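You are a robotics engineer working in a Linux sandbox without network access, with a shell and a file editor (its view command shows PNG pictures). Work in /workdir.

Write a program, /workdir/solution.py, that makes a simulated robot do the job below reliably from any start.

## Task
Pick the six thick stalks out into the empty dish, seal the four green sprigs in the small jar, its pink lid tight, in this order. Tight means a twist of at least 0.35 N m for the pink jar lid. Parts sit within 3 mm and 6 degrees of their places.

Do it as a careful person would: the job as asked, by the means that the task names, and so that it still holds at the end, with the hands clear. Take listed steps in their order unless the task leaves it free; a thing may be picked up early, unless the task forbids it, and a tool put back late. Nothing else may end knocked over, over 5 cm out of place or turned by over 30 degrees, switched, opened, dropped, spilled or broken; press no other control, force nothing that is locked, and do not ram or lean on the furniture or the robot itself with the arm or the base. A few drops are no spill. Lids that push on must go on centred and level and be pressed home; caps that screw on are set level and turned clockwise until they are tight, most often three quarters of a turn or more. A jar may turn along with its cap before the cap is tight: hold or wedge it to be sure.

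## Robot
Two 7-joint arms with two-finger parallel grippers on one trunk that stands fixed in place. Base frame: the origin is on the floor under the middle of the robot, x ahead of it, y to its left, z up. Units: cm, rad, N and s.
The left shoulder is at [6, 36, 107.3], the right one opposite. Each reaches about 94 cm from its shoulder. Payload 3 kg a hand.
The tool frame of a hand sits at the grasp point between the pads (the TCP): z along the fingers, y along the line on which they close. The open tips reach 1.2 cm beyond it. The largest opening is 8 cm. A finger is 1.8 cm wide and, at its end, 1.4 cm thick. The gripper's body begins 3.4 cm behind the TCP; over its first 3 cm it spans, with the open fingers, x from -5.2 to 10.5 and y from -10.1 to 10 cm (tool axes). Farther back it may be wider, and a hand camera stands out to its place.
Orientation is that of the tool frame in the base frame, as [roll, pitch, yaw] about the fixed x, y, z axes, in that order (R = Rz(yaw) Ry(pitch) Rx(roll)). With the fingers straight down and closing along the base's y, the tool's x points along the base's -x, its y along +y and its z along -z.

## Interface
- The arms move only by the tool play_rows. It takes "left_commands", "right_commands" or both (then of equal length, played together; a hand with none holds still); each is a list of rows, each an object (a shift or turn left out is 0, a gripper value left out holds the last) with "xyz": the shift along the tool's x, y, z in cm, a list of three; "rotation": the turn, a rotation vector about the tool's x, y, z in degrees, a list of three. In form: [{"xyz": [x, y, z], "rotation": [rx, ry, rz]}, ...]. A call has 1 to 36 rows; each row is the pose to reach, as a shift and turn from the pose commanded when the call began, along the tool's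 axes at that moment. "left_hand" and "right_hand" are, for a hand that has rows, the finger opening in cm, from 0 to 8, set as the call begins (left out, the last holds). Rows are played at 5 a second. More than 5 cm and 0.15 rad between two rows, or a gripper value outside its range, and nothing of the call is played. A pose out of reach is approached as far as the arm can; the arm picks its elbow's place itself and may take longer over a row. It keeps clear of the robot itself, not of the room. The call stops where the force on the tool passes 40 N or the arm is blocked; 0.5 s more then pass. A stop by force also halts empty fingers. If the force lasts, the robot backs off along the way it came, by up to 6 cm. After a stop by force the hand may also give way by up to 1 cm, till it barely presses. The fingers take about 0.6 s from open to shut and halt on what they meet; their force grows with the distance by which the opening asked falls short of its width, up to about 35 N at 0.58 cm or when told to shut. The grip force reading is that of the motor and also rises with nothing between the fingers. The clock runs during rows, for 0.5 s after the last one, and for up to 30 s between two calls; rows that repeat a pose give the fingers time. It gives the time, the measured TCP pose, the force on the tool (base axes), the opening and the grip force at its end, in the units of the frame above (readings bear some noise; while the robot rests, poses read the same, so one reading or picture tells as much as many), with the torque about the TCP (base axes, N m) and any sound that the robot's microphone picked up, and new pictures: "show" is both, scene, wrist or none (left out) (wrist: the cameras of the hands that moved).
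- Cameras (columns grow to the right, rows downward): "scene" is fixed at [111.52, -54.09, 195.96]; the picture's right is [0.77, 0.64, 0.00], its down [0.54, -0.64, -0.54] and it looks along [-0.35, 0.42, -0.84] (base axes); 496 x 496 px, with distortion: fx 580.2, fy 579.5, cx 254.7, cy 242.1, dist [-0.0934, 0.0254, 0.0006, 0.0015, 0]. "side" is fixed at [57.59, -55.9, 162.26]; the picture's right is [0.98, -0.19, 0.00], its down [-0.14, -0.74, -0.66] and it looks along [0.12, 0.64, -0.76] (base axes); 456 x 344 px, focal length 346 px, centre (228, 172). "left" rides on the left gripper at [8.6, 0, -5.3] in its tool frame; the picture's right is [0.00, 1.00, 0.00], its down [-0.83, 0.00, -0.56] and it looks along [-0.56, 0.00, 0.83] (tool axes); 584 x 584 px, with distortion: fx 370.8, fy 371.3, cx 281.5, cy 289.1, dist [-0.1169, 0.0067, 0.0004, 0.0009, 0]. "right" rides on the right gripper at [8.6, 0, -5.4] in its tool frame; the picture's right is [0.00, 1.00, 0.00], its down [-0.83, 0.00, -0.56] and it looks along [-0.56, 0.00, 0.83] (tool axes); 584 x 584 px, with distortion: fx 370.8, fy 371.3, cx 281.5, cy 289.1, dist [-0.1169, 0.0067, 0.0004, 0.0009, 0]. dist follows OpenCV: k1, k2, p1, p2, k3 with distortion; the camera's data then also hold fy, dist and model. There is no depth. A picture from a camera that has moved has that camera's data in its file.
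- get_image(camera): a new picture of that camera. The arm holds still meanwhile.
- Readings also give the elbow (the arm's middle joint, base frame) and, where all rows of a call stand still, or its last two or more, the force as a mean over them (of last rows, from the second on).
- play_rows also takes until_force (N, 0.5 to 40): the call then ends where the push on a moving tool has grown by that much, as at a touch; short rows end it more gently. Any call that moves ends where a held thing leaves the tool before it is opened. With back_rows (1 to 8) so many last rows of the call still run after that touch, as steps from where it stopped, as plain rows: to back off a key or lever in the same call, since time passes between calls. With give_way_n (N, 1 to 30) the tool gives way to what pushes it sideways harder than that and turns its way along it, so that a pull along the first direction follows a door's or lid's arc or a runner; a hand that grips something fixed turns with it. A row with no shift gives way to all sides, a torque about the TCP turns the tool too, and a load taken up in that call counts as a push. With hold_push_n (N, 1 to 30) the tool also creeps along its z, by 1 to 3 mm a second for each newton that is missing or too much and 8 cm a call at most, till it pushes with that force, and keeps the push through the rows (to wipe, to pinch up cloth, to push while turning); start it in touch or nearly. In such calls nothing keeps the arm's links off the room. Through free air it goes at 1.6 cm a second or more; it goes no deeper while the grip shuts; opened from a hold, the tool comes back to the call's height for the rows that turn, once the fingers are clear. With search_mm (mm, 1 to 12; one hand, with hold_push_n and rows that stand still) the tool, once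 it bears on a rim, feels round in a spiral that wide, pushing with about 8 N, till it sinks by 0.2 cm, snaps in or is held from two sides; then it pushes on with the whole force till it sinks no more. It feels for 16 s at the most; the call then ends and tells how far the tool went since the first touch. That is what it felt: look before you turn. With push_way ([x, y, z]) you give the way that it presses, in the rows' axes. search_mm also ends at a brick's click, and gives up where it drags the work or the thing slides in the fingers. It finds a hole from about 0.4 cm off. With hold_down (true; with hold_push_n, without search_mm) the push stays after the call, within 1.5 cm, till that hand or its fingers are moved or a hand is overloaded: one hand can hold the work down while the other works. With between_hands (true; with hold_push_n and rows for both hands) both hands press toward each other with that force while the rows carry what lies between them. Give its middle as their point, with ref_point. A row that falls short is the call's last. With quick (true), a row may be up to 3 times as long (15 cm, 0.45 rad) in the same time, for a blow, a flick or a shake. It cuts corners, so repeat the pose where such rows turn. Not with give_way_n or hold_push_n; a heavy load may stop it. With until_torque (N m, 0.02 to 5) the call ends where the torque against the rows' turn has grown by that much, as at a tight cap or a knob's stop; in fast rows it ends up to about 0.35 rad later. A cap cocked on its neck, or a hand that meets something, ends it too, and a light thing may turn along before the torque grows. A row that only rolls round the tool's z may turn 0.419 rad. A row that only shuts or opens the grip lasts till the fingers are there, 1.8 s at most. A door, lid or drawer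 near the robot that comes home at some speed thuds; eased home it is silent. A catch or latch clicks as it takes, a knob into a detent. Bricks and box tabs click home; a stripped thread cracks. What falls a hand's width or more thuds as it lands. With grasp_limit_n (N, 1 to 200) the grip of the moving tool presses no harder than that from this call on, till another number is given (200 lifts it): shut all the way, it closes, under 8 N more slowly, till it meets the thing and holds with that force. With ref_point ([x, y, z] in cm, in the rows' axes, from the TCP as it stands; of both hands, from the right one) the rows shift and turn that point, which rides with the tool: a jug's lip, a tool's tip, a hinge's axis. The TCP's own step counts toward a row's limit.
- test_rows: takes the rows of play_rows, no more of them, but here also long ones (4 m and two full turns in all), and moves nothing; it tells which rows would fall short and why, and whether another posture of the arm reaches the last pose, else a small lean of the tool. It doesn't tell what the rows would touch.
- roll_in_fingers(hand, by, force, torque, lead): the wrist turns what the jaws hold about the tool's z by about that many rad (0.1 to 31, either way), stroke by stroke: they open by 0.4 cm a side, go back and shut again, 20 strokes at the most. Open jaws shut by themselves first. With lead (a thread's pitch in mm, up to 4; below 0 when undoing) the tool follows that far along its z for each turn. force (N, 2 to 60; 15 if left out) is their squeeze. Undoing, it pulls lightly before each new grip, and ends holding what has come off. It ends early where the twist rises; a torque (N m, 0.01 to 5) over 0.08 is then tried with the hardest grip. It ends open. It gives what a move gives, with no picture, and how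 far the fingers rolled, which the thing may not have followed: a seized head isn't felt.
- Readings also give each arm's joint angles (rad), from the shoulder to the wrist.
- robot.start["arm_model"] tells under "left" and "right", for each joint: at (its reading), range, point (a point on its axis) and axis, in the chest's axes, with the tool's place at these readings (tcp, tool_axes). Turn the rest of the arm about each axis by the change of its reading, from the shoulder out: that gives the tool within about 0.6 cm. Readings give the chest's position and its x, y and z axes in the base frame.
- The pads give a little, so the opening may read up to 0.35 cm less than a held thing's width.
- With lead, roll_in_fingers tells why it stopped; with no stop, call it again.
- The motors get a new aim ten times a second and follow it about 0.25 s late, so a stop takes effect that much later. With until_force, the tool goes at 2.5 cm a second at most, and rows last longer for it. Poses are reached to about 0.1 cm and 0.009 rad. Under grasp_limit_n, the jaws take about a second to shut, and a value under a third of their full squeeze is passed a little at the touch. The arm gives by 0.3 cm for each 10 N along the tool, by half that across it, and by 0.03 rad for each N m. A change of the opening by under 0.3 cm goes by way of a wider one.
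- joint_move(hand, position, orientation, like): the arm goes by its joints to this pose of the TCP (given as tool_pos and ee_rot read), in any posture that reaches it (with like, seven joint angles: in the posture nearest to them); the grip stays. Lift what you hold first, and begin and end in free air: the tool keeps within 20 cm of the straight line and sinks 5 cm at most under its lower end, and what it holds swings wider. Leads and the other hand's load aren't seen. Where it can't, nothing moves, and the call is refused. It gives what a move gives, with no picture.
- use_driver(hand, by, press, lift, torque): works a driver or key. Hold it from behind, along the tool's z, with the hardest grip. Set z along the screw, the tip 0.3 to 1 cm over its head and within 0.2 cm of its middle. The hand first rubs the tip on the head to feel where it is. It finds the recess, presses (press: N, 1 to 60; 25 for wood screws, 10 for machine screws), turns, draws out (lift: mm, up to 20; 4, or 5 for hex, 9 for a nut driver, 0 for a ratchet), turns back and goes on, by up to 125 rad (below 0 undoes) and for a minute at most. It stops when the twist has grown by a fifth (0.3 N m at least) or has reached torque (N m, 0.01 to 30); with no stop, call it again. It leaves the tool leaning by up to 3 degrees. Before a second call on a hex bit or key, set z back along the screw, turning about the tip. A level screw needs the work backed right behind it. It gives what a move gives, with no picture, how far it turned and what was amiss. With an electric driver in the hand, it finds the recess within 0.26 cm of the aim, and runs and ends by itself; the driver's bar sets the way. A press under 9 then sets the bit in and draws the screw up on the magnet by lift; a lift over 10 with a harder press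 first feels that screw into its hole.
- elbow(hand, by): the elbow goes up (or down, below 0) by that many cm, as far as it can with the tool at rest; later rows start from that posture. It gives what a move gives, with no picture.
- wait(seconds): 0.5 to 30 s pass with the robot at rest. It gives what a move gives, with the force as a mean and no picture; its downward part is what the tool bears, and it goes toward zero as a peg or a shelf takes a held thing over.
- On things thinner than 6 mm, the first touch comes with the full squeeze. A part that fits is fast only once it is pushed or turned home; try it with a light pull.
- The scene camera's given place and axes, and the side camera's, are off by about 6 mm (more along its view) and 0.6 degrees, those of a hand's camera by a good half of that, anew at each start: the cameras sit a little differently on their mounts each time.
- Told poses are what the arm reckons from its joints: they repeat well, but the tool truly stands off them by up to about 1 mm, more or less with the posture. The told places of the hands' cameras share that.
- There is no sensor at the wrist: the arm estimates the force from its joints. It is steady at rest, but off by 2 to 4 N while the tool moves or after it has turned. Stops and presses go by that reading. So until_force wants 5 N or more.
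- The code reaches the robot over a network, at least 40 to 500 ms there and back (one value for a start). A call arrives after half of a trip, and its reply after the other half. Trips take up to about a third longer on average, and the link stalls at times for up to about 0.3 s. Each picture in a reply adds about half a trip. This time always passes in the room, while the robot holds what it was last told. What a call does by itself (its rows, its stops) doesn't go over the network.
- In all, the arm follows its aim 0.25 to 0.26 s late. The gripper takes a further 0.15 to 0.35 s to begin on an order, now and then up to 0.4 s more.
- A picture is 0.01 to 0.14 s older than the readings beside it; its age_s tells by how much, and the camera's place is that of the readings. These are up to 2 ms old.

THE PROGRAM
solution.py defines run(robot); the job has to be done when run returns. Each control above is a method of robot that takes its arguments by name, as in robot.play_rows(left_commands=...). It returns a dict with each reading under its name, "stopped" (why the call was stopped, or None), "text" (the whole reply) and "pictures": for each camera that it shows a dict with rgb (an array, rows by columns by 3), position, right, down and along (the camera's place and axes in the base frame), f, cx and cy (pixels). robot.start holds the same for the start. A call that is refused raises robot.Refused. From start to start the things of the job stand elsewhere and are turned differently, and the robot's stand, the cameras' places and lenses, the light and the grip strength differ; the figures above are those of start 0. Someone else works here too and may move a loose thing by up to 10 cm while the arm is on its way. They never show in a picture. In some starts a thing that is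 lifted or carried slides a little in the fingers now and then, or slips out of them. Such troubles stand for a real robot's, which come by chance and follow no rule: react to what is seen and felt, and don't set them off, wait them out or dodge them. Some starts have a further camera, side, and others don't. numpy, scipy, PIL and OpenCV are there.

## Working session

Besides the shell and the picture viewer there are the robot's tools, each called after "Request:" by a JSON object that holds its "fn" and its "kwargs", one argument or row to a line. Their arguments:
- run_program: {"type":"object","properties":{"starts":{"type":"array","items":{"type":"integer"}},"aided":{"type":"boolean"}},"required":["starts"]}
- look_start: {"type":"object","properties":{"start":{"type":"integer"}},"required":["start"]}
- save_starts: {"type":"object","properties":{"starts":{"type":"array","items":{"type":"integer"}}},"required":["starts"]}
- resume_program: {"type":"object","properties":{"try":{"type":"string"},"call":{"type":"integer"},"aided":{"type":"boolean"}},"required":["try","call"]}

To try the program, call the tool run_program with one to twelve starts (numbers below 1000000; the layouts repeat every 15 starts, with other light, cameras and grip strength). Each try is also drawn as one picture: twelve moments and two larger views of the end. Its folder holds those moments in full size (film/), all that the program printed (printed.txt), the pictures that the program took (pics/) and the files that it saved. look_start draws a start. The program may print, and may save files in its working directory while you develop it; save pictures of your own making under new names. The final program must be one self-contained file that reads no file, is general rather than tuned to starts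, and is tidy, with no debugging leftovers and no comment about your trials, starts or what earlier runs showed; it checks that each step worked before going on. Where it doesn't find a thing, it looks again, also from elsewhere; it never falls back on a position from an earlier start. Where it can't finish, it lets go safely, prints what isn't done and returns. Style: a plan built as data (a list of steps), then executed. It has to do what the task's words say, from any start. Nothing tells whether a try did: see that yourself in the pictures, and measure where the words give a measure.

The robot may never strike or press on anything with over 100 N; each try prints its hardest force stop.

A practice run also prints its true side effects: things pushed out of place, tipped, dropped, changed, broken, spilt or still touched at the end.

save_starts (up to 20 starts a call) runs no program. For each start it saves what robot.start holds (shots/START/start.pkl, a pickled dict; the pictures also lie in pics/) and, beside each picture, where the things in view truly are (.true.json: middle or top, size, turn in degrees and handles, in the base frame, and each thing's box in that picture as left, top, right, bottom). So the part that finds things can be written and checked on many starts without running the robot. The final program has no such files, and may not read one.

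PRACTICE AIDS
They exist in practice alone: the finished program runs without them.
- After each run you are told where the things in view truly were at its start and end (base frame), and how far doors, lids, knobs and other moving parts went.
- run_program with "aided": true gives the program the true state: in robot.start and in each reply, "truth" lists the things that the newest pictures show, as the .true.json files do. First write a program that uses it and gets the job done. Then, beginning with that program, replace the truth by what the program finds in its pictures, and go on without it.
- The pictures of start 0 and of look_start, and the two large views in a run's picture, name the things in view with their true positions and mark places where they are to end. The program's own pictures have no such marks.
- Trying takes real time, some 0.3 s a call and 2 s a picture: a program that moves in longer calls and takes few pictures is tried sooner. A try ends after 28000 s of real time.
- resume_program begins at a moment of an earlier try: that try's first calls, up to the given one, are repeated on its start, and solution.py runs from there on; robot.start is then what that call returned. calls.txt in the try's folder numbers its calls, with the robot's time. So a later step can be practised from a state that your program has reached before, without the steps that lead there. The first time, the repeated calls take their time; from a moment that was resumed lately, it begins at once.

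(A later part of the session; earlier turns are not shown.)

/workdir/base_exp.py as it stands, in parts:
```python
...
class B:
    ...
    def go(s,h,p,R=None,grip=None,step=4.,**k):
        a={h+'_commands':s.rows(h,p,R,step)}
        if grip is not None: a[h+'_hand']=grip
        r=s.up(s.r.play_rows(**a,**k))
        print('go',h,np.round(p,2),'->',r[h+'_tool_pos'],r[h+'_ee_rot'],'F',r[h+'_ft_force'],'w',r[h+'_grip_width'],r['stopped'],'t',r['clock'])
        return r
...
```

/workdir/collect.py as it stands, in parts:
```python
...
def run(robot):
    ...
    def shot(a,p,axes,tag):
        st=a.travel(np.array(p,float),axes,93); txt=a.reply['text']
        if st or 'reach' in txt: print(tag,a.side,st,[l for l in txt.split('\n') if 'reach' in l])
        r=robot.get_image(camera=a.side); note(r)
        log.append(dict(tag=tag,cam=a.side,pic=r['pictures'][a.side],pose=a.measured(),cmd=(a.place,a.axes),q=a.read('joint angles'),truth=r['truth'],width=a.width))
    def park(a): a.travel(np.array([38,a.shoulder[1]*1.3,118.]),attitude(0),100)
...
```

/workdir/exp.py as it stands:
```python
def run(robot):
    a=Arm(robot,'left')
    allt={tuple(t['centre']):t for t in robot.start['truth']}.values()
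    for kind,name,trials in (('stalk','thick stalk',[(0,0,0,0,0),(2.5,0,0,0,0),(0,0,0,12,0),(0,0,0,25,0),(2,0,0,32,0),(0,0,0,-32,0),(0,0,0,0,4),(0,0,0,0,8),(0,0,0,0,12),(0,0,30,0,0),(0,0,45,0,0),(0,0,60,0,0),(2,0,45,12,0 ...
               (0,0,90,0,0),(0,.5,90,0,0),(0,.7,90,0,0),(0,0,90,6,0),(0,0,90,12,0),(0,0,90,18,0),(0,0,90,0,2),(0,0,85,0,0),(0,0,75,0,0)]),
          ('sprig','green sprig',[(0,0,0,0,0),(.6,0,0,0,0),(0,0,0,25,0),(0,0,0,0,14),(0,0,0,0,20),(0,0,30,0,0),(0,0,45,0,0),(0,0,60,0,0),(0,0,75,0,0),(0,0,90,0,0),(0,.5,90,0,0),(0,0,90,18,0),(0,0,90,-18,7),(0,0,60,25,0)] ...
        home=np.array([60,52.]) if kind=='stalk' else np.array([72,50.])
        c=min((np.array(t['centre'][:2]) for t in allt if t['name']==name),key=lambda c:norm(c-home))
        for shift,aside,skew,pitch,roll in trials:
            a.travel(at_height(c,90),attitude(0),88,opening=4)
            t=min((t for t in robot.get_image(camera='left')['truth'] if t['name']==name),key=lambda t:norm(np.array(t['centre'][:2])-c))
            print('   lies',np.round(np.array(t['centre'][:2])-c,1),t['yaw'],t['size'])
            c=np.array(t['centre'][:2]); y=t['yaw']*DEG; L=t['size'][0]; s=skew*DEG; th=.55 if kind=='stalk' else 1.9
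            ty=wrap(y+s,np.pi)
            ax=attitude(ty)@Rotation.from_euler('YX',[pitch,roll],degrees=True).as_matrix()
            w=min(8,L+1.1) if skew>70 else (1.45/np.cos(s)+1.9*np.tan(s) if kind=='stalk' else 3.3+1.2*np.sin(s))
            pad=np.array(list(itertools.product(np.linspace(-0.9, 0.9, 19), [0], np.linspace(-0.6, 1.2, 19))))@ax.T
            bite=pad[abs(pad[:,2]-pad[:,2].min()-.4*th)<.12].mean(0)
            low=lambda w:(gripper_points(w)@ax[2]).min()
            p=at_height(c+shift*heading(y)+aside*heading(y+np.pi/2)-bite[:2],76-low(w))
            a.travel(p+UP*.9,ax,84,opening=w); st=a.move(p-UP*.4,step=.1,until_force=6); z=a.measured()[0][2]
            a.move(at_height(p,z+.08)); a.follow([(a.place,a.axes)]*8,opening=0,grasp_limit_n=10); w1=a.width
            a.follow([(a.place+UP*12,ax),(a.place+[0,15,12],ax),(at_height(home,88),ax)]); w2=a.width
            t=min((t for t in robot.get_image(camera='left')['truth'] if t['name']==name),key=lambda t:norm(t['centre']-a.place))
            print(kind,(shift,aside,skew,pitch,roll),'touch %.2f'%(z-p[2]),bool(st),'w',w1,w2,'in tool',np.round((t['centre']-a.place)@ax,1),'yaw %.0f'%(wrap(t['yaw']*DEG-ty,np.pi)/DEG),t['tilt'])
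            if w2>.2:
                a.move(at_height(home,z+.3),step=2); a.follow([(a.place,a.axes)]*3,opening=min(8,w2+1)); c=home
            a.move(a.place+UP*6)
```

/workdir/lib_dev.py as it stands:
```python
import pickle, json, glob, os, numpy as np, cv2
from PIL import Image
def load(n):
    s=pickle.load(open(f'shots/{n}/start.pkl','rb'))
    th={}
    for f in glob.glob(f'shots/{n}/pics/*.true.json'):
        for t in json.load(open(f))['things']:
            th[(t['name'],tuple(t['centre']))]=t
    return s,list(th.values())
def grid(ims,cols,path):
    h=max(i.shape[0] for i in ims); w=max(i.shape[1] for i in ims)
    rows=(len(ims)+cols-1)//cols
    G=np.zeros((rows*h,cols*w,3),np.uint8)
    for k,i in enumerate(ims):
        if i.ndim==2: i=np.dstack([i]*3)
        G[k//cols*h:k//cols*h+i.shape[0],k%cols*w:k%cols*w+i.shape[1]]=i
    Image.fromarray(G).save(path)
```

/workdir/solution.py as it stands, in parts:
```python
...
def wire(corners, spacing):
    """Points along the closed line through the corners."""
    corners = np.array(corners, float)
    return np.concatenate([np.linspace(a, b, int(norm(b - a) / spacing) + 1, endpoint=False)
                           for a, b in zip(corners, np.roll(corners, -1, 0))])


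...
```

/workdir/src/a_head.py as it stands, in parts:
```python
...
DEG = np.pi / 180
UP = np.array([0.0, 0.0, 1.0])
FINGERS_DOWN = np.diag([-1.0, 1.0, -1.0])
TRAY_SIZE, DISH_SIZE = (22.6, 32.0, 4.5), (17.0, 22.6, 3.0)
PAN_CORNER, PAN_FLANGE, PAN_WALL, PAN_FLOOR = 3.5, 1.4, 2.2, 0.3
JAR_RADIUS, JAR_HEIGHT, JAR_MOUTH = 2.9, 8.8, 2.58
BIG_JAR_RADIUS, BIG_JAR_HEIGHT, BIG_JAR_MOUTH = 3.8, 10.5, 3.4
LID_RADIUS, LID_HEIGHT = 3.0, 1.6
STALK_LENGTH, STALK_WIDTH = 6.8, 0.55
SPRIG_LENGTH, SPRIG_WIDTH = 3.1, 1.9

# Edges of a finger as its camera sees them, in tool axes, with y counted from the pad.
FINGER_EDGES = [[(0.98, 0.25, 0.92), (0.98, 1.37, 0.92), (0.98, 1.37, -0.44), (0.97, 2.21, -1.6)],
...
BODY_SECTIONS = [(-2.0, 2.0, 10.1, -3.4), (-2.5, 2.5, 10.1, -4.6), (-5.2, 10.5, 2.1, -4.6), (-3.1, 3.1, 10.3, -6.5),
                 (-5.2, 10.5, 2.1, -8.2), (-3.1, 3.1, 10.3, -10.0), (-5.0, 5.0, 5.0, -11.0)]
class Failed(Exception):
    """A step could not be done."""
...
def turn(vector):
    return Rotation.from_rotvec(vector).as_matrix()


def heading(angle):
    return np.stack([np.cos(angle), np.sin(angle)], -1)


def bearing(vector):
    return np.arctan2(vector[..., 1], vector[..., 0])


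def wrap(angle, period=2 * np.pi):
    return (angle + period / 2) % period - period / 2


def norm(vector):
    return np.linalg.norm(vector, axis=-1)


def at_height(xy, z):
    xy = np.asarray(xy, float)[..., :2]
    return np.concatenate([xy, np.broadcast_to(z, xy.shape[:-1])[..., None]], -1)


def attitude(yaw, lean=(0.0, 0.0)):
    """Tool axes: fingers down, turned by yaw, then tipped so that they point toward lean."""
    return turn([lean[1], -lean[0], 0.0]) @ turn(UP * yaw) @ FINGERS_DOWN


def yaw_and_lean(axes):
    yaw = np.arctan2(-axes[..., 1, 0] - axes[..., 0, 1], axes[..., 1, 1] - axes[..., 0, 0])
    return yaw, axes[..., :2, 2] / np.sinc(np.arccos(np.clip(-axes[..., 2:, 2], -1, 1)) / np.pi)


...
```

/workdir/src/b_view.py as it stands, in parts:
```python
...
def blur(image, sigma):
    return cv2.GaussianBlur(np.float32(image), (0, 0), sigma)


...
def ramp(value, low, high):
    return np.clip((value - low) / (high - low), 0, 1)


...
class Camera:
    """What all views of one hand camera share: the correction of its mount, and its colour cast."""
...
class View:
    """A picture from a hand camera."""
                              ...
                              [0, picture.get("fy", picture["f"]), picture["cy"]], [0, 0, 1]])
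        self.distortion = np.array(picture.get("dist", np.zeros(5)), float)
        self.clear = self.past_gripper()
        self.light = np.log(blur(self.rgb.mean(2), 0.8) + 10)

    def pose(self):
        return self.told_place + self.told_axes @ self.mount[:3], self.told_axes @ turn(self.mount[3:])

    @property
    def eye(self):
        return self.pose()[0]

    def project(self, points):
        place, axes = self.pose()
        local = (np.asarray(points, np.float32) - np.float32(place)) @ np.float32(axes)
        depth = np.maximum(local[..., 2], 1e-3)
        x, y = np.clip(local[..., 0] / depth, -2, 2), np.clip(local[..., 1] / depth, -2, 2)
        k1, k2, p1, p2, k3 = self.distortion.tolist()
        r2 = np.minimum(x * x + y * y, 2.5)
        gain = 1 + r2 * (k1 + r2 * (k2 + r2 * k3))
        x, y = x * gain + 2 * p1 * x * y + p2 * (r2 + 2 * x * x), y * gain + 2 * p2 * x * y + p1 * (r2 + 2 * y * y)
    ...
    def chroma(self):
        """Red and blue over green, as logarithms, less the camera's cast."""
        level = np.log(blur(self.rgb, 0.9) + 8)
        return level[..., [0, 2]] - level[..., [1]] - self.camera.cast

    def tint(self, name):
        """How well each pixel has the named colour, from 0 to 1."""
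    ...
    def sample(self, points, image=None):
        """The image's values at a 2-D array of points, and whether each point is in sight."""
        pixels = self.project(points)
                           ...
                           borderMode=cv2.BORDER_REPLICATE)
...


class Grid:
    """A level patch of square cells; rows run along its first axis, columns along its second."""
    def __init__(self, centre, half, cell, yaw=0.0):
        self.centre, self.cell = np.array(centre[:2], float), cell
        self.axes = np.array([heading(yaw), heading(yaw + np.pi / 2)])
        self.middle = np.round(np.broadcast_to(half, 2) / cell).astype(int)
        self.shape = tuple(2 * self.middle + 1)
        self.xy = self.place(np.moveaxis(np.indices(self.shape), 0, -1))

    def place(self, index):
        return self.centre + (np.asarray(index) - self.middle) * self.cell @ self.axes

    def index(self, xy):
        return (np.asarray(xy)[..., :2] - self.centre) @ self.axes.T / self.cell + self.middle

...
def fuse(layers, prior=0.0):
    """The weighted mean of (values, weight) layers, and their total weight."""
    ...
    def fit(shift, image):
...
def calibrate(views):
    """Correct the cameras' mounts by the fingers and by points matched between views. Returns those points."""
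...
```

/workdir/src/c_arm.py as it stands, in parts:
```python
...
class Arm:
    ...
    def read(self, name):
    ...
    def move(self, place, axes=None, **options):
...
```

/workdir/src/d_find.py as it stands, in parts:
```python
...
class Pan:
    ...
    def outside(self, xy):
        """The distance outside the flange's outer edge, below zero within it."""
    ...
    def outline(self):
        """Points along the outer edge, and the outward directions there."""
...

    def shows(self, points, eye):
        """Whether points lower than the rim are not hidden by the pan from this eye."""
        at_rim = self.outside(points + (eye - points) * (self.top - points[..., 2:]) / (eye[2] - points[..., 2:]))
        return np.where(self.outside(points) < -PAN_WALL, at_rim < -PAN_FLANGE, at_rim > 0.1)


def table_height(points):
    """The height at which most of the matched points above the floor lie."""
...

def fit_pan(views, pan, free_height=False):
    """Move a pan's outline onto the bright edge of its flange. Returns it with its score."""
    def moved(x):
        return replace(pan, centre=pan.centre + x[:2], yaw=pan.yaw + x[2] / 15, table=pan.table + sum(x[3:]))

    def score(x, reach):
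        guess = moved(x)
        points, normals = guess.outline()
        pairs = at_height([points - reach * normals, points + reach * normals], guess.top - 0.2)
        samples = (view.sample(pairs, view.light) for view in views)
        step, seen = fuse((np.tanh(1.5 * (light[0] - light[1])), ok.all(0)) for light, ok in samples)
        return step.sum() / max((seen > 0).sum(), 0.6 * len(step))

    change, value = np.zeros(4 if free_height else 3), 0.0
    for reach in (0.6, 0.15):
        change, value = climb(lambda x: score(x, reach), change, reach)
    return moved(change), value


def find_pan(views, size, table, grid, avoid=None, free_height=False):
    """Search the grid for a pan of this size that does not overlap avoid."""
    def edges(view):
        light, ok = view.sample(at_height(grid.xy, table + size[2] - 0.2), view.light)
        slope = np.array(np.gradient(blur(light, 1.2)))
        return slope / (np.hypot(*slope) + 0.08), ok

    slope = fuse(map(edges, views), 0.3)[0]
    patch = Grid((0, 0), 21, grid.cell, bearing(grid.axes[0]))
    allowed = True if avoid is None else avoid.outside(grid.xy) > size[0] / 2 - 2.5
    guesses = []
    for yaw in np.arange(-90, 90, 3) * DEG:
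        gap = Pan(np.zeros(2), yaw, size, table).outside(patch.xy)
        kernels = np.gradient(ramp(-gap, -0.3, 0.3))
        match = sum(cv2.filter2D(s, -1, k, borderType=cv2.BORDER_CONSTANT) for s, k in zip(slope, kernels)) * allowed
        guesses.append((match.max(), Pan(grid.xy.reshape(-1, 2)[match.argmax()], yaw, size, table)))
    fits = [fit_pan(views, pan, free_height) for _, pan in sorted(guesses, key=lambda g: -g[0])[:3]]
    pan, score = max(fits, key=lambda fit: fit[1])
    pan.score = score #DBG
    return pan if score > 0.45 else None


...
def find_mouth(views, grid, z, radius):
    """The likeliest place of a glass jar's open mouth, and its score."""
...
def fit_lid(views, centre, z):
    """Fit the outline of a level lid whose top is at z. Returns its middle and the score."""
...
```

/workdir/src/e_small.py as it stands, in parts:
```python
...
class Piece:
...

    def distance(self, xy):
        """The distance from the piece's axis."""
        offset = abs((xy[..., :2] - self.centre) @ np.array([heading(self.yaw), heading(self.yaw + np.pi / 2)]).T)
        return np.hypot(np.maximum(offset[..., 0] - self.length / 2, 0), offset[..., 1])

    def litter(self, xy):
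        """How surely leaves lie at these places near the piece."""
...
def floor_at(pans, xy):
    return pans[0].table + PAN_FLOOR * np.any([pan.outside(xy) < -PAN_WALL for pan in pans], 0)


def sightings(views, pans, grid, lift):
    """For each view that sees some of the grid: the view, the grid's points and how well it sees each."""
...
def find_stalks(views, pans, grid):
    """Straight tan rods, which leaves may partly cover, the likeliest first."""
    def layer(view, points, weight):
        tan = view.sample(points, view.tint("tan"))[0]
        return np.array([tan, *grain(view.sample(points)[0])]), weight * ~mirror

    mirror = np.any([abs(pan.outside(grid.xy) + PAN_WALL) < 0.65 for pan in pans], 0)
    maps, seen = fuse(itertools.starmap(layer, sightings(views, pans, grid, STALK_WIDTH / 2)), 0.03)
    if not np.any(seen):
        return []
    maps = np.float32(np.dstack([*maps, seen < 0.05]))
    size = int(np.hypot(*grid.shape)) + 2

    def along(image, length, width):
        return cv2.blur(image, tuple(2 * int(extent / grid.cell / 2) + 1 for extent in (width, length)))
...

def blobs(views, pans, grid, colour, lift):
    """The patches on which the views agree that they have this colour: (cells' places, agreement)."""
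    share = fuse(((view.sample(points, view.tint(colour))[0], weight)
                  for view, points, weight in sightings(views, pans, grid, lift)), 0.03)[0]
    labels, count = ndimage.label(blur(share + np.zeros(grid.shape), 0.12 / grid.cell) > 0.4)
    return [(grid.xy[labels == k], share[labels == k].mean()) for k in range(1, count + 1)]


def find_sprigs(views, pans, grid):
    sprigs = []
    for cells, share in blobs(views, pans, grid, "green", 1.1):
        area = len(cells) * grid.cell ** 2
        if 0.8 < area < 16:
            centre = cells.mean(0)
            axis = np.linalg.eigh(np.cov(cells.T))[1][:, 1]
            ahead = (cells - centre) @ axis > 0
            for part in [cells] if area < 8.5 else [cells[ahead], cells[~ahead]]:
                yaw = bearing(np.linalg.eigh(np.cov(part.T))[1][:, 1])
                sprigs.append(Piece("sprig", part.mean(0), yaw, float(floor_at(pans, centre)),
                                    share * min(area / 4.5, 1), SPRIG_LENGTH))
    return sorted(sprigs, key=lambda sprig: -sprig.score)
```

```bash
cd /workdir && python - <<'EOF'
from dev import *
fs=sorted(glob.glob('runs/012_start3/pics/*left.png')); print(fs[-6:]); grid([np.array(Image.open(f).convert('RGB').resize((400,400))) for f in fs[3:5]+fs[-6:]],4,'v/a.png')
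EOF
```

```text
['runs/012_start3/pics/078_left.png', 'runs/012_start3/pics/084_left.png', 'runs/012_start3/pics/092_left.png', 'runs/012_start3/pics/097_left.png', 'runs/012_start3/pics/105_left.png', 'runs/012_start3/pics/110_left.png']
```

View /workdir/v/a.png

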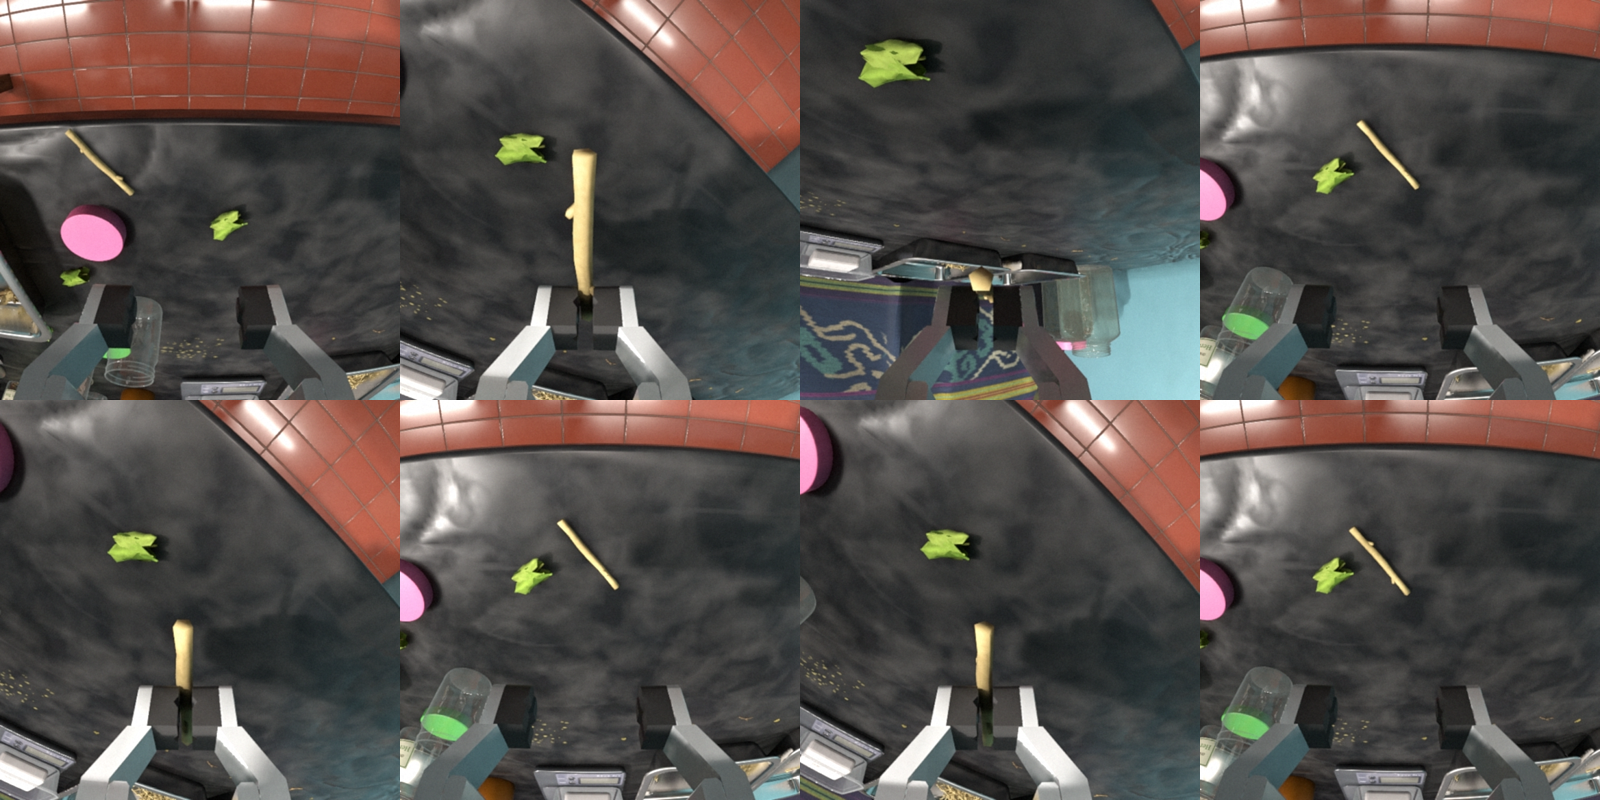

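```bash
cd /workdir && python - <<'EOF'
s=open('exp.py').read()
s=s.replace("[(0,0,0,0,0),(2.5,0,0,0,0),(0,0,0,12,0),(0,0,0,25,0),(2,0,0,32,0),(0,0,0,-32,0),(0,0,0,0,4),(0,0,0,0,8),","[(0,0,0,0,0),(0,0,0,0,0),")
s=s.replace("t=min((t for t in robot.get_image(camera='left')['truth'] if t['name']==name),key=lambda t:norm(np.array(t['centre'][:2])-c))","t=near(robot,a,name,c)")
s=s.replace("t=min((t for t in robot.get_image(camera='left')['truth'] if t['name']==name),key=lambda t:norm(t['centre']-a.place))","t=near(robot,a,name,a.place[:2])")
s=s.replace("np.array([60,52.]) if","np.array([60,58.]) if").replace("np.array([72,50.])","np.array([66,52.])")
s+='''
def near(robot,a,name,c):
    for k in range(6):
        for cam in('left','scene'):
            ts=[t for t in robot.get_image(camera=cam)['truth'] if t['name']==name and norm(t['centre'][:2]-c)<18]
            if ts: return min(ts,key=lambda t:norm(t['centre'][:2]-c))
        a.move(a.place+[0,1,1])
'''
open('exp.py','w').write(s)
EOF
cat src/a_head.py src/b_view.py src/c_arm.py src/f_grasp.py exp.py > solution.py
```

```text
(no output)
```

Request:
{"fn": "run_program", "kwargs": {
  "starts": [3],
  "aided": true
}}

```text
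start 3: the program ran to its end; ended at 653 s after 346 calls; force stops 0; side effects: none; picture: runs/013_start3/film.png
truly, at the start (base frame, cm): empty steel dish middle [62.0, -18.4, 77.5], turned 2.0 degrees; thick stalk middle [74.6, 11.6, 76.6], turned 108.0 degrees; thick stalk middle [73.2, 20.4, 76.6], turned 113.0 degrees; thick stalk middle [64.5, 0.4, 76.6], turned 167.0 degrees; thick stalk middle [54.5, 5.3, 76.3], turned -87.0 degrees; thick stalk middle [55.0, 43.9, 76.3], turned 37.0 degrees; thick stalk middle [63.5, 11.1, 76.6], turned -127.0 degrees; sample jar middle [76.4, 37.4, 80.4], turned -4.0 degrees; green sprig middle [82.9, 21.3, 76.9], turned -131.0 degrees; green sprig middle [61.3, 47.4, 76.9], turned 130.0 degrees; green sprig middle [69.3, 31.0, 76.9], turned -68.0 degrees; green sprig middle [53.6, 15.2, 76.9], turned -110.0 degrees; pink jar lid middle [62.7, 34.7, 76.8], turned -89.0 degrees; picking tray middle [67.5, 11.0, 78.2], turned 0.0 degrees
truly, at the end (base frame, cm): empty steel dish middle [62.0, -18.4, 77.5], turned 2.0 degrees; thick stalk middle [74.6, 11.6, 76.6], turned 108.0 degrees; thick stalk middle [73.2, 20.4, 76.6], turned 113.0 degrees; thick stalk middle [64.5, 0.4, 76.6], turned 167.0 degrees; thick stalk middle [54.5, 5.3, 76.3], turned -87.0 degrees; thick stalk middle [57.2, 67.1, 76.3], turned 99.0 degrees; thick stalk middle [63.5, 11.1, 76.6], turned -127.0 degrees; sample jar middle [76.4, 37.4, 80.4], turned -4.0 degrees; green sprig middle [82.9, 21.3, 76.9], turned -131.0 degrees; green sprig middle [65.9, 51.7, 77.0], turned -13.0 degrees; green sprig middle [69.3, 31.0, 76.9], turned -68.0 degrees; green sprig middle [53.6, 15.2, 76.9], turned -110.0 degrees;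 pink jar lid middle [62.7, 34.7, 76.8], turned -89.0 degrees; small screw lid middle [86.0, 31.0, 76.7], turned -90.0 degrees; scale tare button middle [102.1, 48.5, 77.7], slid to -0.0 (shut 0.0, open 0.2); scale power button middle [104.3, 48.5, 77.7], slid to -0.0 (shut 0.0, open 0.2)
truly, parts that move: scale tare button slides from 0 (shut) to 2 (open) mm: -0 at the start, -0 to -0 on the way, -0 at the end; scale power button slides from 0 (shut) to 2 (open) mm: -0 at the start, -0 to -0 on the way, -0 at the end
, 0, 90, 6, 0) touch -0.00 True w 7.13 7.13 in tool [ 0.  -0.1  1.1] yaw -90 60
   lies [-0.1 -0.1] -124.0 [7.2, 0.7, 0.6]
stalk (0, 0, 90, 12, 0) touch 0.01 True w 7.13 7.13 in tool [-0.3 -0.2  1.2] yaw -90 60
   lies [-0.1 -0.1] -124.0 [7.2, 0.7, 0.6]
stalk (0, 0, 90, 18, 0) touch 0.01 True w 7.13 7.13 in tool [-0.4 -0.2  1. ] yaw -90 60
   lies [ 0.  -0.2] -124.0 [7.2, 0.7, 0.6]
stalk (0, 0, 90, 0, 2) touch 0.00 True w 7.13 7.13 in tool [-0.  -0.2  1.1] yaw -90 60
   lies [-0.1 -0.2] -124.0 [7.2, 0.7, 0.6]
stalk (0, 0, 85, 0, 0) touch 0.05 True w 7.12 5.66 in tool [ 5.2  4.2 11.6] yaw -89 180
   lies [-1.4  6.5] -128.0 [7.2, 0.7, 0.6]
stalk (0, 0, 75, 0, 0) touch 0.02 True w 6.95 6.17 in tool [-1.1 -2.4 12.9] yaw -28 0
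   lies [0. 0.] 130.0 [3.1, 1.9, 1.9]
sprig (0, 0, 0, 0, 0) touch 0.02 True w 1.91 1.91 in tool [-0.1 -0.1  0.4] yaw 0 0
   lies [0.  0.2] 130.0 [3.1, 1.9, 1.9]
sprig (0.6, 0, 0, 0, 0) touch 0.02 True w 1.9 1.9 in tool [-0.6 -0.   0.4] yaw 0 0
   lies [ 0.4 -0.5] 130.0 [3.1, 1.9, 1.9]
sprig (0, 0, 0, 25, 0) touch 0.00 True w 1.91 1.91 in tool [ 0.  -0.   0.7] yaw 0 0
   lies [-0.2  0.3] 130.0 [3.1, 1.9, 1.9]
sprig (0, 0, 0, 0, 14) touch 0.08 True w 1.98 1.98 in tool [0.1 0.1 1.1] yaw 0 0
   lies [-0.2 -0.2] 130.0 [3.1, 1.9, 1.9]
sprig (0, 0, 0, 0, 20) touch 0.04 True w 1.85 1.85 in tool [ 0.  -0.   1.4] yaw 0 1
   lies [-0.4 -0.2] 130.0 [3.1, 1.9, 1.9]
sprig (0, 0, 30, 0, 0) touch 0.02 True w 2.44 2.44 in tool [0.  0.  0.3] yaw -30 0
   lies [0. 0.] 130.0 [3.1, 1.9, 1.9]
sprig (0, 0, 45, 0, 0) touch 0.01 True w 2.41 2.41 in tool [-0.2  0.   0.4] yaw 28 0
   lies [0.1 0. ] -156.0 [3.1, 1.9, 1.9]
sprig (0, 0, 60, 0, 0) touch 0.06 True w 3.01 3.01 in tool [-0.  -0.1  0.4] yaw -60 0
   lies [0. 0.] -156.0 [3.1, 1.9, 1.9]
sprig (0, 0, 75, 0, 0) touch 0.03 True w 3.07 1.34 in tool [10.6  1.6 11.3] yaw 61 44
   lies [ 0.1 13. ] -20.0 [3.1, 1.9, 1.9]
sprig (0, 0, 90, 0, 0) touch 0.03 True w 3.04 3.04 in tool [-0.1 -0.2  0.3] yaw -89 44
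   lies [ 0.2 -0.1] -20.0 [3.1, 1.9, 1.9]
sprig (0, 0.5, 90, 0, 0) touch 0.04 True w 3.04 3.04 in tool [ 0.4 -0.1  0.4] yaw -89 44
   lies [-0.2 -0.4] -20.0 [3.1, 1.9, 1.9]
sprig (0, 0, 90, 18, 0) touch 0.02 True w 3.04 3.04 in tool [ 0.1 -0.2  0.6] yaw -90 44
   lies [ 0.1 -0.4] -18.0 [3.1, 1.9, 1.9]
sprig (0, 0, 90, -18, 7) touch -0.02 True w 3.06 3.07 in tool [ 0.  -0.1  1. ] yaw 89 44
   lies [0.6 0. ] -18.0 [3.1, 1.9, 1.9]
sprig (0, 0, 60, 25, 0) touch 0.01 True w 2.93 2.93 in tool [-0.  -0.2  0.7] yaw -55 44
```

```bash
cd /workdir && head -26 runs/013_start3/printed.txt; ls runs/013_start3; grep -v "play_rows$\|get_image$" runs/013_start3/calls.txt | head
```

```text
   lies [0. 0.] 37.0 [7.2, 0.7, 0.6]
stalk (0, 0, 0, 0, 0) touch 0.03 True w 0.55 0.55 in tool [-0.1  0.1  1. ] yaw 0 1
   lies [0. 0.] 37.0 [7.2, 0.7, 0.6]
stalk (0, 0, 0, 0, 0) touch 0.01 True w 0.55 0.55 in tool [0. 0. 1.] yaw 0 0
   lies [0. 0.] 37.0 [7.2, 0.7, 0.6]
stalk (0, 0, 0, 0, 12) touch 0.03 True w 0.1 0.1 in tool [ 0.1  2.4 11.5] yaw 0 0
   lies [ 0.  -0.1] 37.0 [7.2, 0.7, 0.6]
stalk (0, 0, 30, 0, 0) touch 0.02 True w 0.58 0.58 in tool [ 0.1 -0.   1. ] yaw 0 3
   lies [0. 0.] 67.0 [7.2, 0.7, 0.6]
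stalk (0, 0, 45, 0, 0) touch 0.01 True w 0.56 0.5 in tool [-0.1  0.1  1.4] yaw 0 30
   lies [0.2 0. ] 112.0 [7.2, 0.7, 0.6]
stalk (0, 0, 60, 0, 0) touch 0.03 True w 0.55 0.55 in tool [-0.3  0.   1. ] yaw 0 1
   lies [0.4 0. ] 171.0 [7.2, 0.7, 0.6]
stalk (2, 0, 45, 12, 0) touch 0.02 True w 0.5 0.5 in tool [-1.9  0.1  0.3] yaw 0 36
   lies [1.5 1. ] -142.0 [7.2, 0.7, 0.6]
stalk (0, 0, 60, 18, 0) touch 0.01 True w 0.0 0.0 in tool [-3.   1.6 10.9] yaw -46 60
   lies [ 0.  -0.2] -128.0 [7.2, 0.7, 0.6]
stalk (0, 0, 45, 18, 4) touch -0.03 True w 0.0 0.0 in tool [-3.1  2.5 11.1] yaw -41 60
   lies [ 0.1 -0.1] -124.0 [7.2, 0.7, 0.6]
stalk (0, 0, 90, 0, 0) touch 0.02 True w 7.13 7.13 in tool [ 0.  -0.1  1.1] yaw -90 60
   lies [ 0.  -0.1] -124.0 [7.2, 0.7, 0.6]
stalk (0, 0.5, 90, 0, 0) touch 0.03 True w 7.13 7.13 in tool [ 0.6 -0.2  1. ] yaw -90 60
   lies [-0.5  0.2] -124.0 [7.2, 0.7, 0.6]
stalk (0, 0.7, 90, 0, 0) touch 0.04 True w 7.13 7.13 in tool [ 0.7 -0.1  1. ] yaw -90 60
   lies [-0.7  0.3] -124.0 [7.2, 0.7, 0.6]
stalk (0, 0, 90, 6, 0) touch -0.00 True w 7.13 7.13 in tool [ 0.  -0.1  1.1] yaw -90 60
calls.txt
film
film.png
pics
printed.txt
solution.py
```

```bash
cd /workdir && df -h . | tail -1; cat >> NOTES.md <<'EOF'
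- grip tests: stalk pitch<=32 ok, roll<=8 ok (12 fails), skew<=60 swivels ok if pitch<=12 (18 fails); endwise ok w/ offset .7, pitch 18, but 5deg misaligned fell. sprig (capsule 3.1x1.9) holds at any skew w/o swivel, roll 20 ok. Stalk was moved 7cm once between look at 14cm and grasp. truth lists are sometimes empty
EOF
python - <<'EOF'
s=open('src/a_head.py').read()
s=s.replace("3.5, 1.4, 2.2, 0.3","3.5, 1.45, 2.6, 0.3")
s=s.replace("LID_RADIUS, LID_HEIGHT = 3.0, 1.6\n","LID_RADIUS, LID_HEIGHT, LID_GRIP, LID_LEAD = 3.0, 1.6, 1.45, 0.4\nLID_RESTING, LID_SEATED = 7.92, 7.5\n")
s=s.replace("""SPRIG_LENGTH, SPRIG_WIDTH = 3.1, 1.9
""","""SPRIG_LENGTH, SPRIG_WIDTH = 3.1, 1.9
TRAVEL_HEIGHT = 14.0
""")
open('src/a_head.py','w').write(s)

s=open('src/b_view.py').read()
s=s.replace("self.xy = self.place(np.moveaxis(np.indices(self.shape), 0, -1))","self.xy = self.centre + (np.moveaxis(np.indices(self.shape), 0, -1) - self.middle) * cell @ self.axes")
a=s.index("    def place(self, index)"); b=s.index("    def index(")
s=s[:a]+s[b:]
open('src/b_view.py','w').write(s)

s=open('src/d_find.py').read()
s=s.replace("self.outside(points) < -PAN_WALL, at_rim","self.outside(points) < -2, at_rim")
s=s.replace('''    def shows(self''','''    def walls(self, xy):
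        """The height of the flange and the sloping wall; zero off them."""
        return np.interp(-self.outside(xy), [0, PAN_FLANGE, PAN_WALL], [self.top, self.top, self.table], 0, 0)

    def shows(self''')
s=s.replace("def fit_pan(views, pan, free_height=False):","def fit_pan(views, pan, least_seen=0.6):")
s=s.replace(", table=pan.table + sum(x[3:]))",")").replace("np.zeros(4 if free_height else 3)","np.zeros(3)")
s=s.replace("""        return step.sum() / max((seen > 0).sum(), 0.6 * len(step))

    change""","""        return step.sum() / max((seen > 0).sum(), least_seen * len(step)) - 0.01 * x @ x

    change""")
s=s.replace(", free_height=False):","):").replace("fit_pan(views, pan, free_height)","fit_pan(views, pan)")
open('src/d_find.py','w').write(s)

s=open('src/e_small.py').read()
s=s.replace("pan.outside(xy) < -PAN_WALL for","pan.outside(xy) < -2 for").replace("abs(pan.outside(grid.xy) + PAN_WALL) < 0.65","abs(pan.outside(grid.xy) + 2.2) < 0.65")
s=s.replace("""    def distance(self""","""    @property
    def width(self):
        return STALK_WIDTH if self.kind == "stalk" else SPRIG_WIDTH

    def distance(self""")
s=s.replace("offset[..., 0] - self.length / 2, 0)","offset[..., 0] - (self.length - self.width) / 2, 0)")
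s=s.replace('''def blobs(views, pans, grid, colour, lift):
    """The patches on which the views agree that they have this colour: (cells' places, agreement)."""
    share = fuse(((view.sample(points, view.tint(colour))[0], weight)
''','''def past_jar(points, eye, jar):
    """Whether points are seen without looking through what lies in the jar."""
    if jar is None:
        return True
    slant = (eye - points)[..., :2] / (eye[2] - points[..., 2:])
    return np.all([norm(points[..., :2] + slant * rise - jar) > JAR_RADIUS for rise in (-1, 0, 2, 4)], 0)


def blobs(views, pans, grid, colour, lift, jar=None):
    """The patches on which the views agree that they have this colour: (cells' places, agreement)."""
    share = fuse(((view.sample(points, view.tint(colour))[0], weight * past_jar(points, view.eye, jar))
''')
s=s.replace("def find_sprigs(views, pans, grid):","def find_sprigs(views, pans, grid, jar):").replace('"green", 1.1):','"green", 1.1, jar):')
s+='''

def find_lid(views, pans, grid, lift):
    """The middle of the pink lid whose top is this high, or None."""
    fits = [fit_lid(views, cells.mean(0), floor_at(pans, cells.mean(0)) + lift)
            for cells, _ in blobs(views, pans, grid, "pink", lift) if 12 < len(cells) * grid.cell ** 2 < 50]
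    centre, score = max(fits, key=lambda fit: fit[1], default=(None, 0))
    say("lid", centre, score) #DBG
    return centre if score > 0.35 else None


def find_clutter(views, table, grid):
    """The tops of whatever stands on the table: space is free where bare table shows behind it."""
    def bare(view):
        light, ok = view.sample(at_height(grid.xy, table), view.light)
        return np.float32((view.light < np.percentile(light[ok] if ok.any() else view.light, 35) + 0.6)
                          * view.tint("grey"))

    images = [bare(view) for view in views]
    tops, solid = np.zeros(grid.shape), True
    for z in table + np.arange(1, TRAVEL_HEIGHT - 2):
        free, seen = fuse(view.sample(at_height(grid.xy, z), image) for view, image in zip(views, images))
        solid = solid & (free < 0.1) & (seen > 2)
        tops[solid] = z + 0.5
    return tops
'''
open('src/e_small.py','w').write(s)
EOF
cat > src/c_arm.py <<'EOF'


# ---------------------------------------------------------------- arms

class Arm:
    """One arm with its gripper and camera. It keeps track of the pose last commanded."""

    YAW_SPAN = 142 * DEG

    def __init__(self, robot, side):
        self.robot, self.side, self.camera = robot, side, Camera()
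        self.reply, self.holding = robot.start, False
        model = robot.start["arm_model"][side]
        joints, fingers = np.array(model["point"]), np.array(model["tool_axes"])[2]
        self.shoulder = robot.start["chest position"] + joints[0] @ np.array(robot.start["chest axes"])
        self.outward = np.sign(self.shoulder[1])
        self.length = norm(joints[3] - joints[1]) + norm(joints[4] - joints[3])
        hand = model["tcp"] - joints[4]
        self.hand_length = hand @ fingers
        self.wrist_offset = norm(hand - self.hand_length * fingers)
        self.middle_yaw = np.mean(model["range"][6]) * -(fingers @ model["axis"][6])
        self.place, self.axes = self.measured()
        self.eye = (robot.start["pictures"][side]["position"] - self.place) @ self.axes

    def read(self, name):
        return self.reply[f"{self.side}_{name}"]

    def measured(self):
        return np.array(self.read("tool_pos")), Rotation.from_euler("xyz", self.read("ee_rot")).as_matrix()

    @property
    def width(self):
        return self.read("grip_width")

    def azimuth(self, place):
        return bearing(np.asarray(place)[..., :2] - self.shoulder[:2])

    def slack(self, place, axes):
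        """How much farther the arm could stretch in this pose."""
        fingers = axes[..., 2]
        back = place - self.hand_length * fingers - self.shoulder
        along = (back * fingers).sum(-1)
        across = norm(back - along[..., None] * fingers)
        return self.length - np.hypot(along, across - self.wrist_offset)

    def twist(self, place, yaw):
        """How far the last joint is from the middle of its range."""
        return wrap(yaw - self.azimuth(place) - self.middle_yaw)

    def yaw_for(self, place, twist):
        return self.azimuth(place) + self.middle_yaw + np.clip(twist, -self.YAW_SPAN, self.YAW_SPAN)

    def strain(self, place, axes):
        """A cost for poses near the limits of the arm; infinite beyond them."""
        slack, twist = self.slack(place, axes), abs(self.twist(place, yaw_and_lean(axes)[0])) / self.YAW_SPAN
        crossed = ramp(-self.outward * self.azimuth(place), 42 * DEG, 55 * DEG)
        return np.where((slack > 0.3) & (twist < 1), 0.6 * ramp(slack, 2, 0.3) + 0.3 * twist ** 4 + 3 * crossed, np.inf)

    def follow(self, waypoints, step=4.0, swing=0.14, opening=None, **options):
        """Move through (place, axes) waypoints. Returns whether a touch, if one was asked for, ended the move."""
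        path, place, axes = [], self.place, self.axes
        for goal, goal_axes in waypoints:
            spin = Rotation.from_matrix(axes.T @ goal_axes).as_rotvec()
            count = int(np.ceil(max(norm(goal - place) / step, norm(spin) / swing, 1e-6)))
            path += [(place + (goal - place) * t, axes @ turn(spin * t)) for t in np.arange(1, count + 1) / count]
            place, axes = path[-1]
        for first in range(0, len(path), 36):
            part = path[first:first + 36]
            rows = [{"xyz": (self.axes.T @ (p - self.place)).tolist(),
                     "rotation": Rotation.from_matrix(self.axes.T @ a).as_rotvec(degrees=True).tolist()}
                    for p, a in part]
            order = {f"{self.side}_commands": rows}
            if opening is not None and first == 0:
                order[f"{self.side}_hand"] = float(min(opening, 8))
            self.reply = self.robot.play_rows(**order, **options)
            self.settle(*part[-1])
            stopped = self.reply["stopped"]
            note_reply(self) #DBG
            if self.holding and (self.width < 0.25 or "left the" in (stopped or "")):
                self.holding = False
                raise Failed("the load slipped out of the fingers")
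            if stopped and "until_force" not in options:
                raise Failed(stopped)
            if stopped:
                return True
        return False

    def settle(self, goal, goal_axes):
        """Work out the commanded pose after a call, which may have ended part of the way along."""
        place, axes = self.measured()
        if self.reply["stopped"]:
            way = goal - self.place
            self.place = self.place + way * ((place - self.place) @ way) / max(way @ way, 1e-9)
        else:
            self.place, self.axes = goal, goal_axes
        if norm(place - self.place) > 0.45:
            self.place = place
        if Rotation.from_matrix(self.axes.T @ axes).magnitude() > 0.04:
            self.axes = axes

    def move(self, place, axes=None, **options):
        return self.follow([(place, self.axes if axes is None else axes)], **options)

    def travel(self, place, axes, height, **options):
        """Rise to height, cross over turning the wrist the way its range allows, and come down."""
        start, end = (at_height(p, max(p[2], height)) for p in (self.place, place))
        (yaw0, lean0), (yaw1, lean1) = yaw_and_lean(self.axes), yaw_and_lean(axes)
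        yaw1 = yaw0 + self.twist(end, yaw1) - self.twist(start, yaw0) + self.azimuth(end) - self.azimuth(start)
        legs = int(np.ceil(abs(yaw1 - yaw0) / 1.1 + 1e-6))
        route = [(start + (end - start) * t, attitude(yaw0 + (yaw1 - yaw0) * t, lean0 + (lean1 - lean0) * t))
                 for t in np.linspace(0, 1, legs + 1)]
        self.follow(route + [(place, axes)], **options)
        self.place, self.axes = self.measured()

    def lower(self, place):
        """Come down to a place in free air, giving up at the first touch."""
        if self.move(place, step=0.45, until_force=9):
            raise Failed("something is in the way")

    def feel_down(self, place, span):
        """Feel for a surface within span of the place's height. Returns how far above it that is, or None."""
        self.lower(place + UP * span)
        if not self.move(place - UP * 0.5, step=0.1, until_force=6):
            return None
        return self.measured()[0][2] - place[2]

    def grip(self, force):
        self.follow([(self.place, self.axes)] * 8, opening=0, grasp_limit_n=force)
        self.holding = self.width > 0.25
        return self.width

    def release(self, opening):
        self.holding = False
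        self.follow([(self.place, self.axes)] * 4, opening=opening)

    def picture(self):
        reply = self.robot.get_image(camera=self.side)
        note_picture(self, reply) #DBG
        return View(reply["pictures"][self.side], self.camera, self.measured(), self.width)

    def viewpoint(self, target, distance, yaw, oblique):
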